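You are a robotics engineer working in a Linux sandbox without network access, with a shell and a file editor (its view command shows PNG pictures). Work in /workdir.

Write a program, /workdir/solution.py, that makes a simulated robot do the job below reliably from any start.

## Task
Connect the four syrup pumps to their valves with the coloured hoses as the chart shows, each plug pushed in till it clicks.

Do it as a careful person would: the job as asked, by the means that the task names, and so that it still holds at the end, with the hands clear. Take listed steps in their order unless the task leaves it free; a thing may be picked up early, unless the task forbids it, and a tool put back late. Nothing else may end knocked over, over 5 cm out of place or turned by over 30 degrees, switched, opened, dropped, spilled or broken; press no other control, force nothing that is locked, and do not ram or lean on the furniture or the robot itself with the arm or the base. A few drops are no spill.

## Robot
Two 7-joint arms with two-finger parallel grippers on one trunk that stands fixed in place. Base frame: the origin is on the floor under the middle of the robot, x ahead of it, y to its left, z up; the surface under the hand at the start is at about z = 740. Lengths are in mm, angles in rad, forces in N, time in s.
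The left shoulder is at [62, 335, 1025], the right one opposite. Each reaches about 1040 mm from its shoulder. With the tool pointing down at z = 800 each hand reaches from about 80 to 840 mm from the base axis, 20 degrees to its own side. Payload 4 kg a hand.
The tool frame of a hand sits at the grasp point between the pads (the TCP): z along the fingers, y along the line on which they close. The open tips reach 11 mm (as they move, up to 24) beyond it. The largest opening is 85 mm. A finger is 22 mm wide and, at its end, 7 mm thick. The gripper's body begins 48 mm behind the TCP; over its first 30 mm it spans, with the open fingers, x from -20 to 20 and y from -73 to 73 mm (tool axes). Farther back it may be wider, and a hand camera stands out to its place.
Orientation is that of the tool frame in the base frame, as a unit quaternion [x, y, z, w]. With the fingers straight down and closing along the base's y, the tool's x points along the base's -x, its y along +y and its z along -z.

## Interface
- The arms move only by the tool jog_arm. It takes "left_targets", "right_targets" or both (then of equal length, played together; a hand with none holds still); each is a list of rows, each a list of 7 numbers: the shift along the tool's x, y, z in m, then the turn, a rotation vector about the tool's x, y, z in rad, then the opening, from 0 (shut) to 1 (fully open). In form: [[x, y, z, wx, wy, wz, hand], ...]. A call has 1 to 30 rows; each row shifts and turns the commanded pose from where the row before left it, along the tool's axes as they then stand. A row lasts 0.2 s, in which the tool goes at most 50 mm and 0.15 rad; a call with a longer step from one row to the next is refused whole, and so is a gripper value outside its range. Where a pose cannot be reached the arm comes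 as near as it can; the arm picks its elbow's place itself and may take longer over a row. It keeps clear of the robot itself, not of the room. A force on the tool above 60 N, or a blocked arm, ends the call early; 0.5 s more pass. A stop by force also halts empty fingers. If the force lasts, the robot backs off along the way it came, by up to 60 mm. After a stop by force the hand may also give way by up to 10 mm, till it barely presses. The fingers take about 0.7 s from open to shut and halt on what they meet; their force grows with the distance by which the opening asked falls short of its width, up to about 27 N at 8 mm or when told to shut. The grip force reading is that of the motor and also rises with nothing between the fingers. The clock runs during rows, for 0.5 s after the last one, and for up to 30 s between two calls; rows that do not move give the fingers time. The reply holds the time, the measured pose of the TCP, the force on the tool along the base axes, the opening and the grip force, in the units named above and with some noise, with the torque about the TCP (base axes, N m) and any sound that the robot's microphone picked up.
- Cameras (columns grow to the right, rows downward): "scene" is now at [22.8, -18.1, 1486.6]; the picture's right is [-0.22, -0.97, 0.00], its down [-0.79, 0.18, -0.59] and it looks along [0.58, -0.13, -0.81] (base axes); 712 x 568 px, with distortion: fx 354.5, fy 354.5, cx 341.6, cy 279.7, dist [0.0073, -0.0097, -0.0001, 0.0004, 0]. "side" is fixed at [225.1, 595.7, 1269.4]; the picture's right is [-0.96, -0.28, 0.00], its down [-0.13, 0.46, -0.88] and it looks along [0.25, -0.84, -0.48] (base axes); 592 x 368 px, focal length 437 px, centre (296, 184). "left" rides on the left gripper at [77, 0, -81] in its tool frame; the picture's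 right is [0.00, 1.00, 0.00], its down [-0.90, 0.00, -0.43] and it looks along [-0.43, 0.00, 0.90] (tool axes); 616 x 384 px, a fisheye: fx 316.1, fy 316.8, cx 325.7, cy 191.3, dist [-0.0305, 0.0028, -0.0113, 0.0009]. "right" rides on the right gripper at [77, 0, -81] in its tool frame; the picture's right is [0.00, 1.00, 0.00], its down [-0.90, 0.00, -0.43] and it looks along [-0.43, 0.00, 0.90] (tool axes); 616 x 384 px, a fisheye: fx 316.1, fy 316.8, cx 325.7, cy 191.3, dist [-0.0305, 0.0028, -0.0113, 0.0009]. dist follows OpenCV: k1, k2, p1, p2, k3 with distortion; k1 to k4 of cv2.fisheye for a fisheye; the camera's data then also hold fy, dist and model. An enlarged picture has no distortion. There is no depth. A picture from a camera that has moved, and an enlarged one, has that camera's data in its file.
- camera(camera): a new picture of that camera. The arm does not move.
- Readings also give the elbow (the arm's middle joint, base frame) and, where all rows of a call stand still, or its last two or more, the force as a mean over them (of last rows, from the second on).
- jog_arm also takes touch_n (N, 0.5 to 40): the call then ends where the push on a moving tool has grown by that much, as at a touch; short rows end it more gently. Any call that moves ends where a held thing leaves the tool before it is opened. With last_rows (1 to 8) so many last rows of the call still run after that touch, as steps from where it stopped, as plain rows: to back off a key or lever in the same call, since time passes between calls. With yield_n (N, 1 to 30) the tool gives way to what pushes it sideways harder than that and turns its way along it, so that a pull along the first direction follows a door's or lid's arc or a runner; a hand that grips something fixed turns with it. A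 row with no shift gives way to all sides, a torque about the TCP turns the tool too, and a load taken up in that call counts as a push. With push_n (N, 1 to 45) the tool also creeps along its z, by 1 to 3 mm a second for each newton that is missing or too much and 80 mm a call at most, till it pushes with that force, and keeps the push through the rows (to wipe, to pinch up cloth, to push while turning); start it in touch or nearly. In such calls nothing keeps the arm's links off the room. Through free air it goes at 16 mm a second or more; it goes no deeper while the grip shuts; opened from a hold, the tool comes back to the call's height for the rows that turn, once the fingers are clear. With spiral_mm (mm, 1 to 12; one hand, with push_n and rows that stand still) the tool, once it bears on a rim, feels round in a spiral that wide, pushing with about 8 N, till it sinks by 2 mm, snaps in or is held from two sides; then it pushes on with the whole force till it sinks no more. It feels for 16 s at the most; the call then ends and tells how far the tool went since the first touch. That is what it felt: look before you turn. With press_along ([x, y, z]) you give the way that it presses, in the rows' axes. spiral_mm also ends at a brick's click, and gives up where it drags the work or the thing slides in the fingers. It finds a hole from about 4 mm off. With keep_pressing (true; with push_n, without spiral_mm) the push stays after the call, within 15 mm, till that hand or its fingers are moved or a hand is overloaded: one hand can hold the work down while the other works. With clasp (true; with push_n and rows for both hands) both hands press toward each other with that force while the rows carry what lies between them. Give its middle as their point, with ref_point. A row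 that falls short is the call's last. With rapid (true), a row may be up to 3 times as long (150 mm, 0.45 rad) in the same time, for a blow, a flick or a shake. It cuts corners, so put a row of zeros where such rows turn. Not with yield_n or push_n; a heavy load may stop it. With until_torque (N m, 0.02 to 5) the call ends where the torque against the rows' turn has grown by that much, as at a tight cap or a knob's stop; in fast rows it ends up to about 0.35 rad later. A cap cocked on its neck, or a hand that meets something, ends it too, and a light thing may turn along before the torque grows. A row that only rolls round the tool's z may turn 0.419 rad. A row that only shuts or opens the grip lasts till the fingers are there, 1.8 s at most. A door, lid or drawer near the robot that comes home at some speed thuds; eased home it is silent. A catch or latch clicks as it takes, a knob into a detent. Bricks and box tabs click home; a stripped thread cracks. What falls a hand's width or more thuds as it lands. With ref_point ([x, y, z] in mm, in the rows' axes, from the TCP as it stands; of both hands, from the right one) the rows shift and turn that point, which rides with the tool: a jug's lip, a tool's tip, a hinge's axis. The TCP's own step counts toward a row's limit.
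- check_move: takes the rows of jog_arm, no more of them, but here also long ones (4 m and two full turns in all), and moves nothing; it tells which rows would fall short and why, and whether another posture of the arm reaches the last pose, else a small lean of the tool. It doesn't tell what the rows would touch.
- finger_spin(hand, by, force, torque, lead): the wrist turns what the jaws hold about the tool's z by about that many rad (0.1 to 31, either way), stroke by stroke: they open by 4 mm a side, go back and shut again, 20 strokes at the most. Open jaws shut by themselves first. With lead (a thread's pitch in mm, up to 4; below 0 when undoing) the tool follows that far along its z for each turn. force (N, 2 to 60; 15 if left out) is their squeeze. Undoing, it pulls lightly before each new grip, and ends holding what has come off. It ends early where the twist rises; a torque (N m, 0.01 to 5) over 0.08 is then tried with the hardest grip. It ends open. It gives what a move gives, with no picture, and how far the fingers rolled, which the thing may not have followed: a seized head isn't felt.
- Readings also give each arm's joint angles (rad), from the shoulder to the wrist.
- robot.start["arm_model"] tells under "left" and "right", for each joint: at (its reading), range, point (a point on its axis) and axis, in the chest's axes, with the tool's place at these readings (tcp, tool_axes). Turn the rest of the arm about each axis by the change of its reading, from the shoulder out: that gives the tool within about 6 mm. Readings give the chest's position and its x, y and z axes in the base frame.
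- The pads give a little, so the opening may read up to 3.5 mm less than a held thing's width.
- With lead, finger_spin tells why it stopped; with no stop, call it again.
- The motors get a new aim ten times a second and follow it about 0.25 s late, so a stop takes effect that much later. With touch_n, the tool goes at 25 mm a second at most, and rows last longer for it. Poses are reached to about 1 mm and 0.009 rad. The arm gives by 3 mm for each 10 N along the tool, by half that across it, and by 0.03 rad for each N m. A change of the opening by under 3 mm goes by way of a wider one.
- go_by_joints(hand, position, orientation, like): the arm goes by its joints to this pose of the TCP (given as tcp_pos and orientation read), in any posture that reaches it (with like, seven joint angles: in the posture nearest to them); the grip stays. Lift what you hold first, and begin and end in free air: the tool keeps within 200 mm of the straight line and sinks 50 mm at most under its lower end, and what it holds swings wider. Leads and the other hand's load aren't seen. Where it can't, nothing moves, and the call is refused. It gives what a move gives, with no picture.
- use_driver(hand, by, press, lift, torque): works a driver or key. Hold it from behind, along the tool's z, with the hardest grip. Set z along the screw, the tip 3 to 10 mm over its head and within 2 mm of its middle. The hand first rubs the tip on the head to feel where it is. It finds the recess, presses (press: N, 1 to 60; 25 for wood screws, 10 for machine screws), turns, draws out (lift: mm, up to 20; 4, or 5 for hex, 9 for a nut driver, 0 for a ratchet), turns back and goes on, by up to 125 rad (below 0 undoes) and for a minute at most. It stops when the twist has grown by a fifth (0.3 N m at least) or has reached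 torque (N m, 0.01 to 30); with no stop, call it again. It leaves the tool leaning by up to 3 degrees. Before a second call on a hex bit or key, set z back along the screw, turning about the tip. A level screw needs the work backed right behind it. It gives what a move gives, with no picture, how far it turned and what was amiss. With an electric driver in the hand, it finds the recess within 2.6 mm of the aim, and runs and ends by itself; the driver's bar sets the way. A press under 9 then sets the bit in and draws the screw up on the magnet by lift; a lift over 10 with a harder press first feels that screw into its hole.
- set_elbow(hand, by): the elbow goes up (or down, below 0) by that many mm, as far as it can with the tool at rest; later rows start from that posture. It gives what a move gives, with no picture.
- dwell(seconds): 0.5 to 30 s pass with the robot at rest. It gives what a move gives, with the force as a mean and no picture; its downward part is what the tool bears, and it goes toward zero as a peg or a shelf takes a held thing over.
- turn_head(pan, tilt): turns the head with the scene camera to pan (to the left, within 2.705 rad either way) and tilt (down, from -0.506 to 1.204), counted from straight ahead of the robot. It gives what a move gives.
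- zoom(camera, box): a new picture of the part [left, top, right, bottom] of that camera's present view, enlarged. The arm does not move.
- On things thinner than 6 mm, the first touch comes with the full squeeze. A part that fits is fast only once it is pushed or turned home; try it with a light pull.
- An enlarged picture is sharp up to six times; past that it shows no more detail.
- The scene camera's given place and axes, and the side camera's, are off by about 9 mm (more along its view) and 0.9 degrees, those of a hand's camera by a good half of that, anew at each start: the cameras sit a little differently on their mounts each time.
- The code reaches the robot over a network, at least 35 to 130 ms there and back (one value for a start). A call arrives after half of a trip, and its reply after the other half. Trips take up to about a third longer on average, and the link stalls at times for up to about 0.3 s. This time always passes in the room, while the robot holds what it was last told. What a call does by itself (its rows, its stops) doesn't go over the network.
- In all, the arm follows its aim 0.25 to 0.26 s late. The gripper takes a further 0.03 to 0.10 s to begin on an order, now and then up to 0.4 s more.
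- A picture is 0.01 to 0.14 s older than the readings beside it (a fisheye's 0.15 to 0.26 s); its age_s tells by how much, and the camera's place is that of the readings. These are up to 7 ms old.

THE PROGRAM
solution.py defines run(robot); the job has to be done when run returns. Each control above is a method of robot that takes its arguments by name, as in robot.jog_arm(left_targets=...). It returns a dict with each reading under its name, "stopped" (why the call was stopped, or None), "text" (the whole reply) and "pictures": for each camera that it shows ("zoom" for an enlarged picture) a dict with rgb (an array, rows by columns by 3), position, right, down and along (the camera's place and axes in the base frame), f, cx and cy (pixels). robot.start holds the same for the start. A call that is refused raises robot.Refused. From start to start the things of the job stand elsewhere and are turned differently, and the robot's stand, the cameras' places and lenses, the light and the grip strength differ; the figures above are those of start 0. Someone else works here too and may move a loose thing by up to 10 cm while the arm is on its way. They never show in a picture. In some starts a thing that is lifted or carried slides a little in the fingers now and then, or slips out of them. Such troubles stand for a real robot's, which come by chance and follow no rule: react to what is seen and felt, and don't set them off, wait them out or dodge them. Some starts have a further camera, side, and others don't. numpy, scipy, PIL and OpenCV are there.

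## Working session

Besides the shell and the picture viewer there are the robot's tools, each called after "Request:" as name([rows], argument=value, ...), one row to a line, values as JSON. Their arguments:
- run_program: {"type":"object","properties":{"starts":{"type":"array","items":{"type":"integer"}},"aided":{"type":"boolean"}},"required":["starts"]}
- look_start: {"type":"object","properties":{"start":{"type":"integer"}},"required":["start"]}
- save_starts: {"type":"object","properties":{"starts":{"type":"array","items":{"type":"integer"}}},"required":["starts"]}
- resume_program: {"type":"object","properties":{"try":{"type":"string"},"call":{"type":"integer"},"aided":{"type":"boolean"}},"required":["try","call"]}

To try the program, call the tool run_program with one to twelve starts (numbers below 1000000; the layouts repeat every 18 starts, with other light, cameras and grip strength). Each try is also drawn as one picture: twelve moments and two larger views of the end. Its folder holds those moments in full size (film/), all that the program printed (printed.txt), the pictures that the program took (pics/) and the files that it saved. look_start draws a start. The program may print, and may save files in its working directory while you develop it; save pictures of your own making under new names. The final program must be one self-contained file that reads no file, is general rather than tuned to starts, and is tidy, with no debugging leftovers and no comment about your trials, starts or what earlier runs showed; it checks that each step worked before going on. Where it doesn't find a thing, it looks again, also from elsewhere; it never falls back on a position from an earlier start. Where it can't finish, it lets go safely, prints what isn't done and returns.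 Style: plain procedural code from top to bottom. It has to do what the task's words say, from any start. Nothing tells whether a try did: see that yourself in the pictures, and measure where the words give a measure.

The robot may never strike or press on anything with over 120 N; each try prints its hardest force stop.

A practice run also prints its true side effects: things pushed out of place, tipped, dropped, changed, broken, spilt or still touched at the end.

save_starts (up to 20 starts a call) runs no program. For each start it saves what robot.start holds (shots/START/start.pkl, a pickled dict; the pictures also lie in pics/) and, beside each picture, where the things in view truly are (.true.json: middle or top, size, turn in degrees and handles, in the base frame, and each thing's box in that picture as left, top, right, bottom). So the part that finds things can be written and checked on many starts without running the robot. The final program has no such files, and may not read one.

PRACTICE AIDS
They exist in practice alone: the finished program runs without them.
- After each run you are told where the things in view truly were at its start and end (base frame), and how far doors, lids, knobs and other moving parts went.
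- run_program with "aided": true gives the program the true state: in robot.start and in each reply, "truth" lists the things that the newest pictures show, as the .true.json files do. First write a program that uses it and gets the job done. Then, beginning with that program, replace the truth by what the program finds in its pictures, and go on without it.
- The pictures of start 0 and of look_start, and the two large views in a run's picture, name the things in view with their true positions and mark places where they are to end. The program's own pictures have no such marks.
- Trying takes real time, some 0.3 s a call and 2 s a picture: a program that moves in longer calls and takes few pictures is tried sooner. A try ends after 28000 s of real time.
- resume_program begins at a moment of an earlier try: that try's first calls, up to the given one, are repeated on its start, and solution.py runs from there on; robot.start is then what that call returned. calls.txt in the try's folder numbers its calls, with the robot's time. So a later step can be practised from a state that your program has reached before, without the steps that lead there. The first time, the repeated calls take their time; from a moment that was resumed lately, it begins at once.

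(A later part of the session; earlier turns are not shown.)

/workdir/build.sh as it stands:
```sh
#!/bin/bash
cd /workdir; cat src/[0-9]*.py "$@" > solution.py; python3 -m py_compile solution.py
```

```bash
cd /workdir; cat src/60_plan.py src/90_main.py
```

```text
# ---------------------------------------------------------------- planning

def paint(height, frame, along, across, top):
    """Raise a rectangle of a height map; it is given in a frame (x, y, z, yaw)."""
    corners = box_points(frame, [[along[0], -across, 0], [along[1], -across, 0], [along[1], across, 0], [along[0], across, 0]])
    np.maximum(height, cv2.fillConvexPoly(np.zeros_like(height), map_cells(corners)[:, ::-1].copy(), top), out=height)


def loop_depth(colour):
    """How far from the fronts the hose will reach once it is connected."""
    return 312 - 0.43 * np.linalg.norm(socket_of(colour, "left") - socket_of(colour, "right"))


def loop_height(colour, margin):
    """A height map of what this hose encloses once it is connected, widened by margin."""
    left, right = (bench_local(socket_of(colour, hand))[1] for hand in HANDS)
    ahead, aside = np.indices(MAP_SHAPE) + MAP_CORNER[:, None, None]
    across = (aside - (left + right) / 2) / ((left - right) / 2 + margin)
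    along = np.minimum(ahead + 50, 0) / (loop_depth(colour) - 70 + margin)
    height = SOCKET_HEIGHT * (np.abs(across) ** 2.3 + np.abs(along) ** 2.3 < 1) * (ahead < 0).astype(np.float32)
    for hand in HANDS:
        paint(height, np.r_[socket_of(colour, hand), state["box"][hand][3]], (-55, 0), 14, SOCKET_HEIGHT + 14)
    return height


def lying_height(colour):
    """A height map of a hose that lies on the table."""
    height = 7.5 * cv2.dilate(state["map"][colour], disc(1)).astype(np.float32)
    for plug in state["plugs"][colour].values():
        paint(height, plug, (COLLAR_END, NOSE_TIP), 6, 15)
        paint(height, plug, (-BODY_LENGTH / 2, BODY_LENGTH / 2), BODY_WIDTH / 2 + 1, BODY_WIDTH + 2)
    return height


def standing_height():
    """A height map of the boxes, the connected hoses with what they enclose, and whatever else is large."""
    height = np.maximum(1, 34 * cv2.dilate(bulky_things(), disc(10))).astype(np.float32)
    for colour in state["connected"]:
        height = np.max([height, loop_height(colour, -12), SOCKET_HEIGHT * cv2.dilate(state["map"][colour], disc(5))], 0)
    for box in state["box"].values():
        paint(height, box, (-4, BOX_SIZE[0] + 4), BOX_SIZE[1] / 2 + 4, BOX_SIZE[2] + 4)
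        paint(height, box, (CAP_INSET - 28, CAP_INSET + 28), BOX_SIZE[1] / 2, CAP_HEIGHT["right"] + 12)
    return height


def obstacles(colour):
    """A height map of everything but the hose of that colour."""
    return np.max([standing_height()] + [lying_height(other) for other in waiting() if other != colour], 0)


def gripper_points(opening):
    """Points on the outside of the gripper and between its tips, in the tool frame."""
    gap = opening / 2
    profile = np.array([[11, 0, FINGER_TIP], [11, gap + 6.5, FINGER_TIP], [7.5, gap + 13.5, 17], [13, gap + 30.5, -24],
                        [20, 67.5, -70], [20, 63, -80], [37, 43, -100]])
    outline = np.linspace(profile[:-1], profile[1:], 8).reshape(-1, 3)
    sides = [outline * [x, y, 1] for x in (-1, -0.5, 0, 0.5, 1) for y in (-1, 1)]
    return np.vstack(sides + [[[x, y, -86] for x in (-56, 65, 98) for y in (-20, 20)]])


def fits(hand, pose, points, height):
    """Whether the arm reaches the pose and the gripper there is clear of everything."""
    if not WRIST_REACH[0] <= wrist_distance(hand, pose) <= WRIST_REACH[1]:
        return False
    points = pose[:3] + points @ tool_axes(*pose[3:]).T
    return bool((points[:, 2] - TABLE >= read_map(height, points)).all())


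def first_fit(hand, plug, height, options):
    """The cheapest grasp that fits, or None.

    Each option gives cost, spot, yaw, lean, roll, how far the tips pass the spot, the width held and the gap to each finger.
    """
    outlines = {opening: gripper_points(opening) for opening in {size + 2 * gap for *_, size, gap in options}}
    for _, spot, yaw, lean, roll, bite, size, gap in sorted(options, key=lambda option: option[0]):
        pose = drawn_back(np.r_[spot, hand_yaw(hand, yaw), lean, roll], FINGER_TIP - bite)
        if -0.1 <= SIDE[hand] * pose[3] <= 3.4 and fits(hand, pose, outlines[size + 2 * gap], height):
            return dict(pose=pose, size=size, opening=size + 2 * gap, plug=plug)
    return None


def firm_grasp(hand, plug, height):
    """A grasp that holds the plug well enough to push it in, or None. The plug must not rest on anything."""
    under = np.vstack([patch((COLLAR_END, NOSE_TIP), [(-5, 5)]), patch((-BODY_LENGTH / 2, BODY_LENGTH / 2), [(-10, 10)])])
    if read_map(height, box_points(plug, under)).max() > 1:
        return None
    return first_fit(hand, plug, height, [
        (a + b + c + 2.5 * abs(roll), plug[:3] - back * heading(plug[3]), plug[3], LEAN, roll, bite, BODY_WIDTH, gap)
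        for (back, a), (bite, b), roll, (gap, c) in itertools.product(
            ((5, 0), (8, 0.15), (3, 0.25)), ((5.8, 0), (3.8, 0.3)), (0, -0.1, 0.1, -0.2, 0.2), ((6, 0), (3, 0.1)))])


def body_grasp(hand, plug, height):
    """A grasp on the plug's body that is good enough to move it, or None."""
    return first_fit(hand, plug, height, [
        (a + b + c + 3 * abs(roll) + flip, plug[:3] - back * heading(plug[3]), plug[3] + flip, 0.0, roll, bite, BODY_WIDTH, gap)
        for (back, a), (bite, b), roll, (gap, c), flip in itertools.product(
            ((3, 0), (8, 0.3), (11, 0.8), (-2, 0.3), (-8, 0.8)), ((5.8, 0), (3.8, 0.3), (1.8, 0.8), (-1, 1.5)),
            (0, -0.1, 0.1, -0.2, 0.2, -0.3, 0.3, -0.4, 0.4), ((6, 0), (3, 0.1)), (0, np.pi))])


def hose_grasp(hand, colour, plug, height):
    """A grasp on the hose, as near to the plug as can be, or None."""
    return first_fit(hand, plug, height, [
        (0.1 * k + abs(roll) - gap / 100 + flip, point[:3], point[3] + flip, 0.0, roll, 2.3 - 12 * abs(roll), HOSE_WIDTH, gap)
        for k, point in enumerate(trace_hose(colour, plug)[1:36])
        for roll, gap, flip in itertools.product((0, -0.08, 0.08), (8, 5), (0, np.pi))])


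def free_place(hand, colour, wanted, anchor=None, before=(), check=lambda place: True):
    """A place (x, y, z, yaw) near the wanted one where a plug can be laid and later taken well, or None.

    With an anchor, the hose's other plug, the hose stays stretched out. before names hoses that will be connected first.
    """
    room = ndimage.distance_transform_edt(obstacles(colour) <= 1)
    places = bench_points(patch(LAYING_AREA[0], [LAYING_AREA[1]])[::7] + BODY_WIDTH / 2 * UP)
    cost = np.linalg.norm(places[:, :2] - wanted[:2], axis=1)
    yaws = np.full(len(places), state["box"][hand][3] + SIDE[hand] * np.pi / 2)
    if anchor is not None:
        away = places[:, :2] - anchor[:2]
        slack = PLUG_SPAN - np.linalg.norm(away, axis=1)
        cost += 4 * np.maximum(slack - 4, 0) + 6 * np.maximum(-slack - 4, 0)
        yaws = np.arctan2(away[:, 1], away[:, 0])
    ways = np.stack([np.cos(yaws), np.sin(yaws), 0 * yaws], 1)
    clear = np.min([read_map(room, places + along * ways) + extra for along, extra in ((-50, 14), (-16, 0), (6, 0), (29, 12))], 0)
    cost += 25 * np.maximum(26 - clear, 0) + 3 * np.maximum(40 - clear, 0)
    for other in COLOURS.keys() - {colour}:
        cost += (300 if other in (*before, *state["connected"]) else 25) * (read_map(loop_height(other, 55), places) > 0)
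    for k in np.argsort(cost)[:2000]:
        place = np.r_[places[k], yaws[k]]
        upright = drawn_back(np.r_[place, LEAN, 0], FINGER_TIP - 5.8)
        if WRIST_REACH[0] + 10 < wrist_distance(hand, upright) < WRIST_REACH[1] - 10 and check(place):
            return place
    return None


def carried(pose, plug, place):
    """The tool pose that takes a plug, held from pose, to another place."""
    spin = wrap(place[3] - plug[3])
    return np.r_[place[:3] + turn("z", spin) @ (pose[:3] - plug[:3]), pose[3] + spin, pose[4:]]


def shifted_grasp(grasp, place):
    """The tool pose that brings the plug to that place; one held by its hose is not turned."""
    return carried(grasp["pose"], grasp["plug"], place if grasp["size"] == BODY_WIDTH else np.r_[place[:3], grasp["plug"][3]])


def plan_shift(hand, colour, before=(), far=False):
    """A grasp on one end of a hose and a better place for its plug, with a clear way between; or None.

    With far, the hose is drawn out along its length, which brings its other end along.
    """
    plugs, height = state["plugs"][colour], obstacles(colour)
    plug = plugs[hand]
    wanted, anchor = (bench_points([-250, SIDE[hand] * 340, 0]), None) if far else (plug, plugs.get(other_hand(hand)))
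    grasps = [body_grasp(hand, plug, height), hose_grasp(hand, colour, plug, height)]
    for grasp in filter(None, grasps[::-1] if state["setbacks"][colour] % 4 == 3 else grasps):
        points = gripper_points(grasp["opening"])

        def check(place):
            goal = shifted_grasp(grasp, place)
            way = np.linspace(goal, drawn_back(grasp["pose"], 4), 9)[:-1] + np.r_[SHIFT_LIFT * UP, 0, 0, 0]
            return (np.linalg.norm(place[:2] - plug[:2]) > 20 and -0.1 < SIDE[hand] * goal[3] < 4.2
                    and all(fits(hand, pose, points, height) for pose in (goal + np.r_[UP, 0, 0, 0], *way)))

        place = free_place(hand, colour, wanted, anchor, before, check)
        if place is not None:
            return grasp, place
    return None


def stretched(colour):
    """Whether both plugs of the hose are in sight and far enough apart for two hands."""
    plugs = state["plugs"][colour]
    return len(plugs) == 2 and np.linalg.norm(plugs["left"][:2] - plugs["right"][:2]) > 260


def ranked_orders():
    """The orders in which to connect the hoses, best first, each with the ends to move first and the hoses ahead of each."""
    colours = [colour for colour in waiting() if state["plugs"][colour]]
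    ends = [(colour, hand) for colour in colours for hand in state["plugs"][colour]]
    standing = standing_height()
    shapes = {(colour, done): np.maximum(standing, loop_height(colour, 12) if done else lying_height(colour))
              for colour in colours for done in (False, True)}
    stuck, blocked, above, ahead = {}, {}, {}, {}
    for colour, hand in ends:
        plug = state["plugs"][colour][hand]
        stuck[colour, hand] = firm_grasp(hand, plug, standing) is None
        blocked[colour, hand] = {key for key, height in shapes.items() if key[0] != colour and firm_grasp(hand, plug, height) is None}
        above[colour] = above.get(colour, set()) | lying_on(colour, trace_hose(colour, plug))
        ahead[colour] = ahead.get(colour, 0) + bench_local(plug[:3])[0]
    ranked = []
    for order in filter(None, itertools.permutations(colours)):
        cost, moves = 0.0, []
        for turn_number, colour in enumerate(order):
            before, after = order[:turn_number], order[turn_number + 1:]
            cost += 1.5 * len(above[colour] & set(after)) + 0.2 * sum(ahead[other] > ahead[colour] for other in after)
            cost += len(after) * (0.3 * state["setbacks"][colour] + 3 * (not stretched(colour)))
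            for hand in state["plugs"][colour]:
                needed = stuck[colour, hand] or any((other, other in before) in blocked[colour, hand] for other in order)
                cost += needed
                if needed and (not before or stuck[colour, hand] or (order[0], True) in blocked[colour, hand]):
                    moves.append((colour, hand, before))
        ranked.append((cost, order, moves))
    return [(order, moves) for _, order, moves in sorted(ranked, key=lambda entry: entry[0])]


def next_step():
    """What to do next: (colour, None) to connect a hose, (colour, what plan_shift takes) to move an end first, or None."""
    tried = set()
    for order, moves in ranked_orders():
        first = order[0]
        if first in tried:
            continue
        tried.add(first)
        print("choices", order, [move[:2] for move in moves])
        own = [hand for colour, hand, _ in moves if colour == first]
        steps = [(colour, dict(hand=hand, before=before)) for colour, hand, before in moves
                 if colour == first or state["setbacks"][colour] < 4]
        if not stretched(first):
            steps = [(first, dict(hand=hand, far=True)) for hand in state["plugs"][first]]
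        elif len(own) == 1 and state["setbacks"][first]:
            steps.append((first, dict(hand=other_hand(own[0]), far=True)))
        for colour, shift in steps:
            if plan_shift(colour=colour, **shift):
                return colour, shift
        if stretched(first) and not own:
            return first, None
        state["setbacks"][first] += 1
    return None


# ---------------------------------------------------------------- the job

def begin(robot):
    state.update(reply=robot.start, heard="", aim={}, grip={}, fix={}, lens={}, mount={}, box={}, held={},
                 connected=set(), setbacks=dict.fromkeys(COLOURS, 0))
    for hand in HANDS:
        state["aim"][hand] = np.zeros(6)
        resync(hand)
        state["grip"][hand] = min(1.0, width(hand) / 85.0)
        state["fix"][hand] = np.zeros(6)
        place, axes = measured(hand)
        lens = view_of(robot.start["pictures"][hand], state["fix"][hand])
        state["lens"][hand] = dict(lens, origin=axes.T @ (lens["origin"] - place), axes=axes.T @ lens["axes"])
        state["mount"][hand] = (state["lens"][hand]["origin"], state["lens"][hand]["axes"][:, 2])


def do_job(robot):
    """Returns what is not done, or None when all the hoses are connected and checked."""
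    for hand in HANDS:
        take_posture(robot, hand)
    labels = find_boxes(robot)
    if labels is None:
        return "the sockets were not found, so no hose is connected"
    state["lines"] = study_chart(robot, labels)
    if state["lines"] is None:
        return "the chart could not be read, so no hose is connected"
    print(state["box"], state["lines"])
    idle = 0
    for _ in range(MOST_STEPS):
        if state["connected"] and (not waiting() or "pop" in state["heard"]) and not check_connections(robot):
            continue
        if not waiting():
            return None
        survey(robot, idle + sum(state["setbacks"].values()))
        step = next_step()
        if step is None:
            idle += 1
            if idle > 5:
                break
            continue
        colour, shift = step
        if shift:
            shift_end(robot, colour, **shift)
        else:
            connect(robot, colour)
        state["setbacks"][colour] += colour in waiting()
    return "not connected: " + ", ".join(waiting()) if waiting() else "a plug does not seem to be fully in"


def run(robot):
    begin(robot)
    try:
        trouble = do_job(robot)
    except robot.Refused as refusal:
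        trouble = f"a move was refused ({refusal}); not connected: " + ", ".join(waiting())
        if state["held"]:
            set_down(robot, {hand: np.r_[state["aim"][hand][:2], TABLE + FINGER_TIP + 3, state["aim"][hand][3:]] for hand in state["held"]})
    move(robot, {hand: rest_pose(hand) for hand in HANDS})
    print("Not done: " + trouble if trouble else "All four hoses are connected.")
```

```bash
cd /workdir; cat src/70_handle.py; cat summ.py show.sh t14.py
```

```text
# ---------------------------------------------------------------- handling

def hover(robot, colour, hands):
    """Look at these plugs of a hose from close above and note their exact places. False if one is not there."""
    plugs = state["plugs"][colour]
    for _ in range(3):
        yaws = {hand: SIDE[hand] * np.clip(SIDE[hand] * hand_yaw(hand, plugs[hand][3]), 0, 3.3) for hand in hands}
        move(robot, {hand: reachable(hand, [*plugs[hand][:2], TABLE + 160, yaws[hand], LEAN, 0]) if hand in hands else rest_pose(hand)
                     for hand in HANDS})
        seen = {hand: inspect_plug(robot, hand, colour, plugs[hand]) for hand in hands}
        if any(plug is None for plug in seen.values()):
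            print("! hover lost")
            return False
        still = all(np.linalg.norm(seen[hand][:2] - plugs[hand][:2]) < 15 for hand in hands)
        plugs.update(seen)
        if still:
            return True
        print("! hover moved")
    return False


def take(robot, hand, grasp, colour=None):
    """Go down on a planned grasp and shut the fingers. True if they hold what they should.

    With its colour given, a lying plug gets a last look on the way down.
    """
    pose, plug = grasp["pose"], grasp["plug"]
    state["grip"][hand] = grasp["opening"] / 85
    move(robot, {hand: reachable(hand, drawn_back(pose, 135))})
    if not move(robot, {hand: drawn_back(pose, 55)}, step=25):
        print("! no way down")
        return False
    if colour:
        seen = inspect_plug(robot, hand, colour, plug)
        if seen is None or np.linalg.norm(seen[:2] - plug[:2]) > (7 if grasp["size"] == BODY_WIDTH else 4) or abs(wrap(seen[3] - plug[3])) > 0.25:
            print("! not there", seen, plug)
            return False
        pose, plug = carried(pose, plug, seen), seen
    move(robot, {hand: drawn_back(pose, 26)}, step=15)
    move(robot, {hand: pose}, step=3, touch_n=4)
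    short = (pose[:3] - measured(hand)[0]) @ tool_axes(*pose[3:])[:, 2]
    print("take", hand, colour or "hose", round(short, 1), pose)
    if short > 4.5:
        return False
    set_grip(robot, [hand], 0)
    place, axes = measured(hand)
    state["held"][hand] = dict(middle=axes.T @ (plug[:3] - place) * [1, 0, 1], lean=pose[4])
    grasp.update(pose=state["aim"][hand].copy(), plug=plug)
    return abs(width(hand) - grasp["size"]) < 4


def let_go(robot, hands):
    """Open the fingers a little, draw them out and go up."""
    for hand in hands:
        if state["held"].pop(hand, None):
            state["grip"][hand] = (max(width(hand), HOSE_WIDTH) + 10) / 85
    jog(robot, {hand: [[0] * 6 + [state["grip"][hand]]] * 3 for hand in hands})
    low = [hand for hand in hands if state["aim"][hand][2] < TABLE + 150]
    if low:
        move(robot, {hand: drawn_back(state["aim"][hand], 30) for hand in low}, step=10)
        move(robot, {hand: reachable(hand, drawn_back(state["aim"][hand], TABLE + 190 - state["aim"][hand][2])) for hand in low})


def set_down(robot, goals):
    """Lower what the hands hold to these poses, gently, and let go."""
    move(robot, {hand: goal + np.r_[SHIFT_LIFT * UP, 0, 0, 0] for hand, goal in goals.items()}, step=15)
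    for hand, goal in goals.items():
        move(robot, {hand: goal + np.r_[UP, 0, 0, 0]}, step=3, touch_n=3)
    let_go(robot, list(goals))


def shift_end(robot, colour, hand, **how):
    """Move one end of a hose to a place where its plug can be taken well."""
    plan = hover(robot, colour, [hand]) and plan_shift(hand, colour, **how)
    if not plan:
        return
    grasp, place = plan
    print("shift", hand, colour, grasp["plug"], place, how)
    by_body = grasp["size"] == BODY_WIDTH
    if take(robot, hand, grasp, colour if by_body else None) and move(robot, {hand: drawn_back(state["aim"][hand], SHIFT_LIFT)}, step=10):
        set_down(robot, {hand: shifted_grasp(grasp, place)})
    else:
        let_go(robot, [hand])


def pose_for_plug(hand, middle, yaw):
    """The tool pose that has the held plug level, its body's middle there and its nose toward yaw."""
    held = state["held"][hand]
    return np.r_[middle - tool_axes(yaw, held["lean"]) @ held["middle"], yaw, held["lean"], 0.0]


def pose_at_socket(hand, colour, gap, above=0.0):
    """The tool pose that has the held plug's nose that far before its socket."""
    yaw = state["box"][hand][3]
    return pose_for_plug(hand, socket_of(colour, hand) - (gap + NOSE_TIP) * heading(yaw) + above * UP, yaw)


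def carry(robot, goals, step=25.0):
    """Move the hands that hold the plugs; False if they were stopped or one has lost its plug."""
    move(robot, {hand: reachable(hand, goal) for hand, goal in goals.items()}, step=step)
    return not state["reply"]["stopped"] and all(holding(hand) for hand in goals)


def bring_over(robot, colour):
    """Lift the hose by both plugs, draw it out from under the connected ones and bend it to its sockets."""
    if not carry(robot, {hand: drawn_back(state["aim"][hand], 35) for hand in HANDS}, 12):
        return False
    places = np.array([bench_local(state["aim"][hand][:3]) for hand in HANDS])
    depth = max([100] + [loop_depth(other) + 25 for other in state["connected"]])
    places[:, 0] = np.maximum(places[:, 0] + min(0, -depth - places[:, 0].max()), -depth - 60)
    places[:, 2] = 150
    return (carry(robot, {hand: np.r_[bench_points(place), state["aim"][hand][3], LEAN, 0] for hand, place in zip(HANDS, places)})
            and carry(robot, {hand: pose_at_socket(hand, colour, 35, 80) for hand in HANDS})
            and carry(robot, {hand: pose_at_socket(hand, colour, 16) for hand in HANDS}, 15))


def lay_down(robot, colour):
    """Put the hose back on the table, stretched out, with the hands that still hold it."""
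    hands = [hand for hand in state["held"] if width(hand) > HOSE_WIDTH / 2]
    print("! lay down", hands)
    for hand in HANDS:
        if hand not in hands:
            let_go(robot, [hand])
            move(robot, {hand: rest_pose(hand)})
    goals, place = {}, None
    for hand in hands:
        wanted = np.r_[bench_points([-230, SIDE[hand] * 260, BODY_WIDTH / 2]), SIDE[hand] * np.pi / 2]
        place = free_place(hand, colour, wanted, place)
        place = wanted if place is None else place
        goals[hand] = pose_for_plug(hand, place[:3], hand_yaw(hand, place[3]))
    if not hands:
        return
    carry(robot, {hand: shifted(hand, max(0, TABLE + 150 - state["aim"][hand][2]) * UP - 20 * heading(state["box"][hand][3]))
                  for hand in hands})
    if len(hands) == 1:
        # From high up the free end hangs over the table, and the hose is paid out from there.
        hand = hands[0]
        carry(robot, {hand: np.r_[bench_points([bench_local(place[:3])[0], SIDE[hand] * 30, 350]), goals[hand][3:]]}, 20)
    carry(robot, {hand: goal + np.r_[90 * UP, 0, 0, 0] for hand, goal in goals.items()}, 20)
    set_down(robot, goals)


# ---------------------------------------------------------------- plugging in

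def line_up(robot, hand, colour, trim):
    """Bring the nose, level but for trim, just before its socket by a picture that shows both. False if the hold is lost."""
    socket, aside = socket_of(colour, hand), heading(state["box"][hand][3] + np.pi / 2)
    way = pose_at_socket(hand, colour, 16) - state["aim"][hand]
    if np.linalg.norm(way[:3]) > 3 or np.abs(way[3:]).max() > 0.03:
        move(robot, {hand: pose_at_socket(hand, colour, 16)}, step=6)
    view = inspect_held(robot, hand, [socket + 12 * UP, socket - 12 * UP])
    if view is None:
        return False
    seen = find_socket(view, hand, socket)
    across = 0.0 if seen is None else (seen - socket) @ aside - state["held"][hand]["aside"]
    print("line up", hand, None if seen is None else seen - socket, round(across, 1))
    goal = pose_at_socket(hand, colour, 5) + np.r_[across * aside, 0, 0, 0]
    move(robot, {hand: pivoted(goal, socket, goal[3:] + [0, trim, 0])}, step=5)
    return holding(hand)


def pivoted(pose, point, angles):
    """The pose turned to these angles about a point that rides with the tool."""
    return np.r_[point + tool_axes(*angles) @ tool_axes(*pose[3:]).T @ (pose[:3] - point), angles]


def nose_tip(hand):
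    middle, axes = held_plug(hand)
    return middle + NOSE_TIP * axes[:, 0]


def nose_depth(hand, colour):
    """How far the held plug's nose is inside its socket."""
    return (nose_tip(hand) - socket_of(colour, hand)) @ heading(state["box"][hand][3])


def slide(robot, hand, colour, depth, step, **options):
    """Move the held plug along its socket's axis till the nose is asked to be that deep."""
    inward = heading(state["box"][hand][3])
    way = depth - nose_depth(hand, colour) - (state["aim"][hand][:3] - measured(hand)[0]) @ inward
    return move(robot, {hand: shifted(hand, way * inward)}, step=step, **options)


def feel_for_socket(robot, hand, colour):
    """With the nose on the rim, feel round for the hole, then set the tool straight again."""
    angles, inward = state["aim"][hand][3:], heading(state["box"][hand][3])
    jog(robot, {hand: [[0] * 7] * 3}, push_n=12, spiral_mm=6, press_along=(measured(hand)[1].T @ inward).tolist())
    resync(hand)
    move(robot, {hand: pivoted(state["aim"][hand], socket_of(colour, hand), angles)})


def press_home(robot, hand, colour):
    """Push on, harder step by step. True if the plug clicked and then withstands a light pull."""
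    for beyond in (5, 9, 13, 17):
        if "snap" in state["heard"]:
            break
        moving = slide(robot, hand, colour, NOSE_LENGTH + beyond, 2, touch_n=24)
        print("push", hand, colour, nose_tip(hand) - socket_of(colour, hand), state["heard"], force(hand))
        if not moving or np.linalg.norm(force(hand)) > 23:
            break
    if "snap" not in state["heard"]:
        return False
    seated = nose_depth(hand, colour) - 1
    slide(robot, hand, colour, seated, 2)
    holds = not slide(robot, hand, colour, seated - 5, 0.5, touch_n=3)
    slide(robot, hand, colour, seated + 0.5, 1)
    print("pull", holds, state["heard"])
    return holds and "pop" not in state["heard"]


def learn_from_miss(robot, hand, colour):
    """Correct the plug's place along the line of sight, which no picture tells, by where its nose now bears.

    A nose that still shows is on the box's front; one that does not is in the socket, so at its height.
    """
    ring = held_ring(hand)
    view = look(robot, hand, around(ring, 20))
    normal = UP if find_nose(view, ring, held_plug(hand)[1]) is None else heading(state["box"][hand][3])
    sight = unit(ring - view["origin"])
    way = np.clip((socket_of(colour, hand) - nose_tip(hand)) @ normal / (sight @ normal), -14, 14)
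    print("! miss", "in" if normal is UP else "on", round(way, 1))
    state["held"][hand]["middle"] += measured(hand)[1].T @ sight * way


def push_in(robot, hand, colour):
    """Push the held plug into its socket. True once it has clicked; if not, it is drawn back out."""
    for trim in (0.0, 0.0, 0.06, -0.06):
        if not line_up(robot, hand, colour, trim):
            break
        state["heard"] = ""
        slide(robot, hand, colour, 9, 2, touch_n=6)
        if nose_depth(hand, colour) < 5:
            feel_for_socket(robot, hand, colour)
        if press_home(robot, hand, colour):
            return True
        learn_from_miss(robot, hand, colour)
        slide(robot, hand, colour, -16, 4)
    return False


def plug_in(robot, colour):
    """Push in both plugs, held before their sockets. If one fails, none is left in: the hose goes back on the table."""
    seated = []
    for hand in HANDS:
        if not all(holding(each) for each in HANDS) or not push_in(robot, hand, colour):
            for each in seated:
                slide(robot, each, colour, -16, 3)
            lay_down(robot, colour)
            return
        seated.append(hand)
    state["heard"] = ""
    let_go(robot, HANDS)
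    state["connected"].add(colour)


def connect(robot, colour):
    """Take a hose by both plugs and plug it in."""
    if not hover(robot, colour, HANDS):
        return
    height = obstacles(colour)
    grasps = {hand: firm_grasp(hand, state["plugs"][colour][hand], height) for hand in HANDS}
    for hand in HANDS:
        if grasps[hand] is None:
            print("! poor", hand)
            shift_end(robot, colour, hand)
            return
    for hand in HANDS:
        if not take(robot, hand, grasps[hand], colour) or inspect_held(robot, hand, lying=True) is None:
            let_go(robot, HANDS)
            if state["setbacks"][colour] % 2:
                shift_end(robot, colour, hand)
            return
    if bring_over(robot, colour):
        plug_in(robot, colour)
    else:
        lay_down(robot, colour)


def redo(robot, colour, gaps):
    """Take a hose that has come loose by the plugs still at their sockets, pull them out and start on it afresh."""
    print("! redo", colour, gaps)
    state["connected"].discard(colour)
    move(robot, {hand: rest_pose(hand) for hand in HANDS})
    for hand, gap in gaps.items():
        yaw = state["box"][hand][3]
        plug = np.r_[socket_of(colour, hand) - (gap + BODY_LENGTH / 2) * heading(yaw), yaw]
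        pose = drawn_back(np.r_[plug[:3] - 5 * heading(yaw), yaw, LEAN, 0], FINGER_TIP - 5.8)
        if not take(robot, hand, dict(pose=pose, plug=plug, size=BODY_WIDTH, opening=BODY_WIDTH + 12)):
            let_go(robot, HANDS)
            state["connected"].add(colour)
            return
    for hand in gaps:
        slide(robot, hand, colour, -16, 3)
    plug_in(robot, colour)


def check_connections(robot):
    """Look at the plugs of the connected hoses and redo one that is not fully in. True if all were in."""
    gaps = {hand: gaps_at_sockets(robot, hand) for hand in HANDS}
    flush = {hand: np.clip(min(gaps[hand].values(), default=0), -2, 1.5) for hand in HANDS}
    print("gaps", {hand: {c: round(float(g), 1) for c, g in gaps[hand].items()} for hand in HANDS})
    for colour in [colour for colour in COLOURS if colour in state["connected"]]:
        found = {hand: gaps[hand][colour] for hand in HANDS if colour in gaps[hand]}
        if len(found) < 2 or any(gap > flush[hand] + 2.3 for hand, gap in found.items()):
            redo(robot, colour, found)
            return False
    state["heard"] = ""
    return True
import sys,re
for d in sys.argv[1:]:
    out=d.split('_')[-1]+':'; n=0
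    for l in open(d+'/log.txt'):
        m=re.match(r'(\d+) (\w+) \[(.*?)\]',l)
        if m:
            n=int(m[1])
            if 'spiral_mm' in l: out+=' ~'
            continue
        if l.startswith('>> choices'): out+=f' |{n}'
        elif l.startswith('>> shift'): w=l.split(); out+=f' SHIFT({w[2][0]}{w[3][:3]}{" none" if "None" in l else ""})'
        elif l.startswith('>> take'): w=l.split(); out+=f' {w[2][0]}{w[3][:3]}:{w[4]}'
        elif l.startswith('>> line up'): out+=' L'
        elif l.startswith('>> pull'): out+='+' if 'True' in l else '-'
        elif l.startswith('>> !'): out+=' '+l[3:].strip()
        elif 'HEARD' in l and 'snap' not in l: out+=f' <{l.split(None,1)[1].strip()} {n}>'
    print(out)
show () 
{ 
    awk -v a=$2 -v b=$3 '/^[0-9]+ /{n=$1} n>=a && n<=b' runs/$1/log.txt | sed 's/ q \[.*//; s/ wall.*//; s/<connect.*\]/]/; s/STOP stopped in row \([0-9]*\).*/STOP \1/' | cut -c1-200 | paste -sd' ' | sed 's/  */ /g; s/ \([0-9]\+ [a-z_]* \[\)/\n\1/g'
}
from lib import *
import sys
def sheet(run, nums, name, cols=4, size=400):
    cs = calls(run); ims=[]
    for n in nums:
        for c,p in cs[n][2]['pictures'].items():
            im=p['rgb']; s=size/max(im.shape[:2]); im=cv2.resize(im,None,fx=s,fy=s,interpolation=cv2.INTER_AREA).copy()
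            cv2.putText(im,f'{n} {c}',(4,16),0,0.5,(255,255,255),1); ims.append(im)
    save(name,ims,cols)
if __name__=='__main__':
    sheet(sys.argv[1],[int(a) for a in sys.argv[4:]],'s',int(sys.argv[2]),int(sys.argv[3]))
```

```bash
cd /workdir; ./build.sh dev_log.py && cp -r src src_013 && python3 -m pyflakes solution.py 2>&1 | head; ls runs | tail -3; nproc; df -h . | tail -1
```

```text
python3.13: No module named pyflakes
012_start7
012_start8
012_start9
2
/dev/vda        252G  3.2G   79G   4% /
```

Request:
run_program(starts=[2,3,6,9])

```text
start 2: the program ran to its end; ended at 318 s after 216 calls; force stops 0; side effects: none; picture: runs/013_start2/film.png
truly, at the start (base frame, mm): brown hose middle [337.0, 4.0, 745.0]; brown plug middle [385.0, 259.0, 749.0], turned -11.0 degrees; brown plug middle [288.0, -250.0, 749.0], turned 169.0 degrees; yellow hose middle [459.0, -31.0, 745.0]; yellow plug middle [489.0, 226.0, 749.0], turned -7.0 degrees; yellow plug middle [433.0, -288.0, 749.0], turned 175.0 degrees; green hose middle [355.0, -138.0, 747.0]; green plug middle [350.0, 121.0, 750.0], turned 2.0 degrees; green plug middle [355.0, -397.0, 749.0], turned -180.0 degrees; red hose middle [416.0, -113.0, 745.0]; red plug middle [413.0, 146.0, 749.0], turned 1.0 degrees; red plug middle [419.0, -372.0, 749.0], turned -179.0 degrees; scrap tray middle [500.0, 400.0, 754.0], turned -90.0 degrees
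truly, at the end (base frame, mm): brown hose middle [416.0, -18.0, 776.0]; brown plug middle [534.0, 145.0, 785.0], turned -89.0 degrees; brown plug middle [534.0, -160.0, 785.0], turned -91.0 degrees; yellow hose middle [432.0, -98.0, 773.0]; yellow plug middle [534.0, 89.0, 785.0], turned -88.0 degrees; yellow plug middle [534.0, -269.0, 785.0], turned -92.0 degrees; green hose middle [430.0, -152.0, 776.0]; green plug middle [534.0, 34.0, 785.0], turned -88.0 degrees; green plug middle [534.0, -324.0, 785.0], turned -92.0 degrees; red hose middle [404.0, -134.0, 761.0]; red plug middle [534.0, -20.0, 785.0], turned -90.0 degrees; red plug middle [534.0, -215.0, 785.0], turned -90.0 degrees; thumb nut middle [430.0, 536.0, 832.0], turned -90.0 degrees; scrap tray middle [500.0, 400.0, 754.0], turned -90.0 degrees; clamp plate middle [430.0, 600.0, 820.0], turned -90.0 degrees
{'left': array([539.5,  62.5, 739.1,  -0. ]), 'right': array([ 540.6, -242.7,  740.5,   -0. ])} {'brown': {'left': 0, 'right': 0}, 'yellow': {'left': 1, 'right': 2}, 'green': {'left': 2, 'right': 3}, 'red': {'left': 3, 'right': 1}}
All four hoses are connected.

start 3: the program ran to its end; ended at 485 s after 275 calls; force stops 0; side effects: none; picture: runs/013_start3/film.png
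truly, at the start (base frame, mm): brown hose middle [577.0, -28.0, 757.0]; brown plug middle [529.0, 227.0, 750.0], turned -85.0 degrees; brown plug middle [668.0, -271.0, 749.0], turned 115.0 degrees; yellow hose middle [606.0, -92.0, 745.0]; yellow plug middle [620.0, 167.0, 749.0], turned -3.0 degrees; yellow plug middle [592.0, -350.0, 749.0], turned 177.0 degrees; green hose middle [428.0, -122.0, 745.0]; green plug middle [414.0, 137.0, 749.0], turned 3.0 degrees; green plug middle [441.0, -380.0, 749.0], turned -177.0 degrees; red hose middle [456.0, 9.0, 745.0]; red plug middle [395.0, 261.0, 749.0], turned 13.0 degrees; red plug middle [516.0, -243.0, 749.0], turned -167.0 degrees
truly, at the end (base frame, mm): brown hose middle [567.0, -7.0, 766.0]; brown plug middle [684.0, 145.0, 785.0], turned 21.0 degrees; brown plug middle [683.0, -159.0, 784.0], turned 152.0 degrees; yellow hose middle [581.0, -97.0, 768.0]; yellow plug middle [683.0, 89.0, 785.0], turned -87.0 degrees; yellow plug middle [684.0, -269.0, 785.0], turned -92.0 degrees; green hose middle [580.0, -151.0, 781.0]; green plug middle [684.0, 35.0, 785.0], turned -88.0 degrees; green plug middle [684.0, -324.0, 785.0], turned -91.0 degrees; red hose middle [551.0, -130.0, 773.0]; red plug middle [684.0, -20.0, 785.0], turned -90.0 degrees; red plug middle [684.0, -215.0, 785.0], turned -90.0 degrees; thumb nut middle [580.0, 536.0, 832.0], turned -90.0 degrees; water valve middle [580.0, 568.0, 795.0], turned -90.0 degrees; clamp plate middle [580.0, 600.0, 820.0], turned -90.0 degrees; scrap tray middle [650.0, 400.0, 754.0], turned -90.0 degrees
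{'left': array([689.3,  63. , 740.2,  -0. ]), 'right': array([ 690.4, -241.6,  740. ,   -0. ])} {'brown': {'left': 0, 'right': 0}, 'yellow': {'left': 1, 'right': 2}, 'green': {'left': 2, 'right': 3}, 'red': {'left': 3, 'right': 1}}
All four hoses are connected.

start 6: the program ran to its end; ended at 1317 s after 726 calls; force stops 0; side effects: none; picture: runs/013_start6/film.png
truly, at the start (base frame, mm): brown hose middle [534.0, -29.0, 745.0]; brown plug middle [502.0, 228.0, 749.0], turned 7.0 degrees; brown plug middle [566.0, -286.0, 749.0], turned -173.0 degrees; yellow hose middle [590.0, -52.0, 745.0]; yellow plug middle [545.0, 204.0, 749.0], turned 10.0 degrees; yellow plug middle [638.0, -306.0, 749.0], turned -168.0 degrees; green hose middle [431.0, -118.0, 745.0]; green plug middle [446.0, 141.0, 749.0], turned -3.0 degrees; green plug middle [417.0, -377.0, 749.0], turned 177.0 degrees; red hose middle [612.0, -117.0, 750.0]; red plug middle [623.0, 145.0, 749.0], turned 1.0 degrees; red plug middle [600.0, -375.0, 749.0], turned 180.0 degrees
truly, at the end (base frame, mm): brown hose middle [566.0, -69.0, 777.0]; brown plug middle [684.0, 95.0, 785.0], turned -89.0 degrees; brown plug middle [684.0, -210.0, 785.0], turned -91.0 degrees; yellow hose middle [580.0, -147.0, 776.0]; yellow plug middle [684.0, 39.0, 785.0], turned -87.0 degrees; yellow plug middle [684.0, -319.0, 785.0], turned -93.0 degrees; green hose middle [580.0, -202.0, 774.0]; green plug middle [684.0, -15.0, 785.0], turned -87.0 degrees; green plug middle [684.0, -374.0, 785.0], turned -92.0 degrees; red hose middle [554.0, -178.0, 763.0]; red plug middle [684.0, -70.0, 785.0], turned -90.0 degrees; red plug middle [684.0, -265.0, 785.0], turned -90.0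 degrees; thumb nut middle [580.0, 486.0, 832.0], turned -90.0 degrees; clamp plate middle [580.0, 550.0, 820.0], turned -90.0 degrees; water valve middle [580.0, 518.0, 795.0], turned -90.0 degrees; scrap tray middle [653.0, 357.0, 754.0], turned -93.0 degrees
{'left': array([689.6,  11.9, 741.9,   0. ]), 'right': array([ 689.7, -292.6,  739.2,   -0. ])} {'brown': {'left': 0, 'right': 0}, 'yellow': {'left': 1, 'right': 2}, 'green': {'left': 2, 'right': 3}, 'red': {'left': 3, 'right': 1}}
All four hoses are connected.

start 9: the program ran to its end; ended at 856 s after 478 calls; force stops 0; side effects: none; picture: runs/013_start9/film.png
truly, at the start (base frame, mm): brown hose middle [563.0, -41.0, 750.0]; brown plug middle [523.0, 215.0, 750.0], turned -171.0 degrees; brown plug middle [608.0, -297.0, 750.0], turned 11.0 degrees; yellow hose middle [457.0, -37.0, 745.0]; yellow plug middle [405.0, 217.0, 749.0], turned 11.0 degrees; yellow plug middle [509.0, -291.0, 749.0], turned -168.0 degrees; green hose middle [345.0, -193.0, 745.0]; green plug middle [346.0, 66.0, 749.0], turned 0.0 degrees; green plug middle [344.0, -452.0, 749.0], turned 180.0 degrees; red hose middle [554.0, -144.0, 745.0]; red plug middle [472.0, 98.0, 749.0], turned 24.0 degrees; red plug middle [594.0, -401.0, 749.0], turned -177.0 degrees; scrap tray middle [600.0, 350.0, 754.0], turned -90.0 degrees; thumb nut middle [530.0, 486.0, 832.0], turned -90.0 degrees
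truly, at the end (base frame, mm): brown hose middle [519.0, -48.0, 766.0]; brown plug middle [634.0, 95.0, 785.0], turned 91.0 degrees; brown plug middle [634.0, -210.0, 785.0], turned 90.0 degrees; yellow hose middle [531.0, -147.0, 770.0]; yellow plug middle [633.0, 40.0, 785.0], turned -87.0 degrees; yellow plug middle [634.0, -319.0, 785.0], turned -93.0 degrees; green hose middle [530.0, -201.0, 772.0]; green plug middle [634.0, -15.0, 785.0], turned -88.0 degrees; green plug middle [634.0, -374.0, 785.0], turned -93.0 degrees; red hose middle [502.0, -184.0, 774.0]; red plug middle [634.0, -70.0, 785.0], turned -91.0 degrees; red plug middle [634.0, -265.0, 785.0], turned -89.0 degrees; thumb nut middle [530.0, 486.0, 832.0], turned -90.0 degrees; clamp plate middle [530.0, 550.0, 820.0], turned -90.0 degrees; scrap tray middle [600.0, 350.0, 754.0], turned -90.0 degrees
{'left': array([641.2,  10.7, 743. ,  -0. ]), 'right': array([ 639.6, -293.4,  738.3,   -0. ])} {'brown': {'left': 0, 'right': 0}, 'yellow': {'left': 1, 'right': 2}, 'green': {'left': 2, 'right': 3}, 'red': {'left': 3, 'right': 1}}
All four hoses are connected.
```

```bash
cd /workdir; python3 summ.py runs/013_start*; grep -h gaps runs/013_start*/log.txt | grep '>>'
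```

```text
start2: |30 SHIFT(lyel) lyel:-0.2 |47 lred:0.2 rred:1.0 L+ L+ |89 lyel:0.6 ryel:0.9 L+ L+ |131 lgre:0.7 rgre:-0.1 L+ L+ |173 lbro:-0.5 rbro:0.8 L+ L+
start3: |29 SHIFT(rbro) rhos:6.0 |41 SHIFT(rbro) rbro:0.6 |58 lyel:0.7 ryel:1.0 L+ L ~ ! miss on -10.6 L ~+ |109 lbro:-0.3 rbro:0.7 L+ L ~ ! miss on -11.5 L ~ ! miss on 1.7 L ~+ |169 lred:-0.1 rred:1.1 L+ L ~ ! miss on -9.4 L ~+ |221 lgre:0.9 rgre:-0.2 L+ L ~ ! miss on -10.1 L ~+
start6: |29 SHIFT(ryel) ryel:-0.1 |46 SHIFT(rbro) rbro:-1.2 |63 |63 SHIFT(rgre) rhos:0.3 |79 lred:-0.1 rred:1.7 L+ L+ |120 SHIFT(rbro) rbro:-0.0 |137 ! hover lost |142 SHIFT(ryel) ! not there [485.3 -29.  749.4   1.2] [481.4 -37.1 749.4   2.5] |153 SHIFT(ryel) rhos:16.5 |165 lgre:0.4 rgre:1.7 L+ L ~ ! miss in -7.4 L ~+ |217 SHIFT(rbro) rbro:0.2 |234 SHIFT(rbro) rbro:-0.6 |251 ! hover moved ! poor right SHIFT(rbro) rbro:1.0 |274 SHIFT(rbro) rbro:-0.0 |291 ! hover moved SHIFT(rbro) rbro:2.1 |310 ! hover lost |315 SHIFT(rbro) rbro:0.2 |332 ! hover moved SHIFT(rbro) rbro:0.4 |351 ! hover lost |356 SHIFT(rbro) rbro:-0.6 |373 SHIFT(lyel) lyel:0.4 |390 SHIFT(lyel) lhos:5.4 |402 SHIFT(lyel) lyel:0.9 |419 lyel:-1.0 ryel:-0.7 ! lay down ['left'] |452 lyel:1.0 ryel:0.1 L+ L ~ ! miss on -8.6 L ~+ |504 lbro:-0.4 rbro:0.5 L+ L ~ ! miss on -9.1 L ~+ ! redo brown {'left': np.float64(0.3999999999994799), 'right': np.float64(0.29999999999947846)} lhos:0.8 rhos:0.6 <pop 568> <pop 569> L+ L+ ! redo brown {'left': np.float64(0.899999999999487), 'right': np.float64(0.899999999999487)} lhos:0.7 rhos:-0.4 <pop 603> <pop 604> L+ L ~ ! miss on -12.8 L ~+ ! redo brown {'left': np.float64(0.6999999999994841), 'right': np.float64(0.9999999999994884)} lhos:-0.8 rhos:-0.3 <pop 648> <pop 649> L+ L ~ ! miss on -14.0 L ~+ ! redo brown {'left': np.float64(0.9999999999994884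), 'right': np.float64(0.4999999999994795)} lhos:0.4 rhos:-1.2 <pop 693> <pop 694> L+ L ~ ! miss on -11.0 L ~+
start9: |29 SHIFT(rbro) rhos:0.1 |45 SHIFT(lred) lred:0.9 |62 lbro:-0.5 rbro:-0.8 L+ L ~+ |106 lred:-0.6 rred:0.7 L+ L ~ ! miss on -14.0 L ~ ! miss on 5.3 L ~ ! miss on -8.6 L ~ ! miss in 1.2 <pop 172> ! lay down ['left', 'right'] |187 lyel:0.4 ryel:0.5 L+ L ~+ |231 lgre:0.2 rgre:-0.9 L+ L ~ ! miss on -6.8 L ~+ |283 lred:-0.1 rred:-0.6 L ~+ L ~+ ! redo brown {'left': np.float64(0.899999999999487), 'right': np.float64(0.3999999999994799)} lhos:0.9 rhos:-0.6 <pop 342> <pop 343> L+ L+ ! redo brown {'left': np.float64(1.1999999999994895), 'right': np.float64(-1.6000000000005485)} lhos:0.0 rhos:0.0 <pop 376> <pop 377> L+ L+ ! redo brown {'left': np.float64(1.5999999999994952), 'right': np.float64(-0.4000000000005315)} lhos:0.8 rhos:0.6 <pop 410> <pop 411> L+ L+ ! redo brown {'left': np.float64(1.5999999999994952), 'right': np.float64(-0.8000000000005372)} lhos:0.8 rhos:0.1 <pop 444> <pop 445> L+ L ~ ! miss on -13.1 L ~+
>> gaps {'left': {'brown': 0.5, 'yellow': -1.4, 'green': -1.4, 'red': -0.1}, 'right': {'brown': -0.7, 'yellow': -1.1, 'green': -1.2, 'red': -0.9}}
>> gaps {'left': {'brown': 0.8, 'yellow': -1.3, 'green': 0.9, 'red': 0.8}, 'right': {'brown': -0.6, 'yellow': -2.1, 'green': -2.1, 'red': -2.0}}
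>> gaps {'left': {'brown': 0.4, 'yellow': -2.1, 'green': 0.8, 'red': 0.5}, 'right': {'brown': 0.3, 'yellow': 0.1, 'green': 0.3, 'red': -0.2}}
>> gaps {'left': {'brown': 0.9, 'yellow': -1.9, 'green': 1.1, 'red': 0.6}, 'right': {'brown': 0.9, 'yellow': 0.8, 'green': 1.4, 'red': 0.4}}
>> gaps {'left': {'brown': 0.7, 'yellow': -2.3, 'green': 0.4, 'red': -0.7}, 'right': {'brown': 1.0, 'yellow': 1.0, 'green': 1.1, 'red': 0.4}}
>> gaps {'left': {'brown': 1.0, 'yellow': -1.8, 'green': 1.5, 'red': 0.5}, 'right': {'brown': 0.5, 'yellow': 0.5, 'green': 0.6, 'red': -0.2}}
>> gaps {'left': {'brown': -0.0, 'yellow': -2.3, 'green': 0.1, 'red': -0.3}, 'right': {'brown': 0.6, 'yellow': 0.5, 'green': 0.9, 'red': -0.0}}
>> gaps {'left': {'brown': 0.4}, 'right': {'brown': -0.3}}
>> gaps {'left': {'brown': 0.9, 'yellow': -1.9, 'green': 0.6, 'red': 0.1}, 'right': {'brown': 0.4, 'yellow': -0.2, 'green': 0.5, 'red': 0.1}}
>> gaps {'left': {'brown': 1.2, 'yellow': -1.1, 'green': 0.8, 'red': 0.1}, 'right': {'brown': -1.6, 'yellow': -1.2, 'green': -0.7, 'red': -0.9}}
>> gaps {'left': {'brown': 1.6, 'yellow': -1.4, 'green': 0.5, 'red': 0.1}, 'right': {'brown': -0.4, 'yellow': -0.4, 'green': 0.1, 'red': -0.2}}
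>> gaps {'left': {'brown': 1.6, 'yellow': -1.5, 'green': 0.4, 'red': -0.2}, 'right': {'brown': -0.8, 'yellow': -0.5, 'green': -0.1, 'red': -0.1}}
>> gaps {'left': {'brown': 0.5, 'yellow': -1.7, 'green': 0.2, 'red': -0.8}, 'right': {'brown': -0.5, 'yellow': -0.9, 'green': -0.3, 'red': -0.9}}
```

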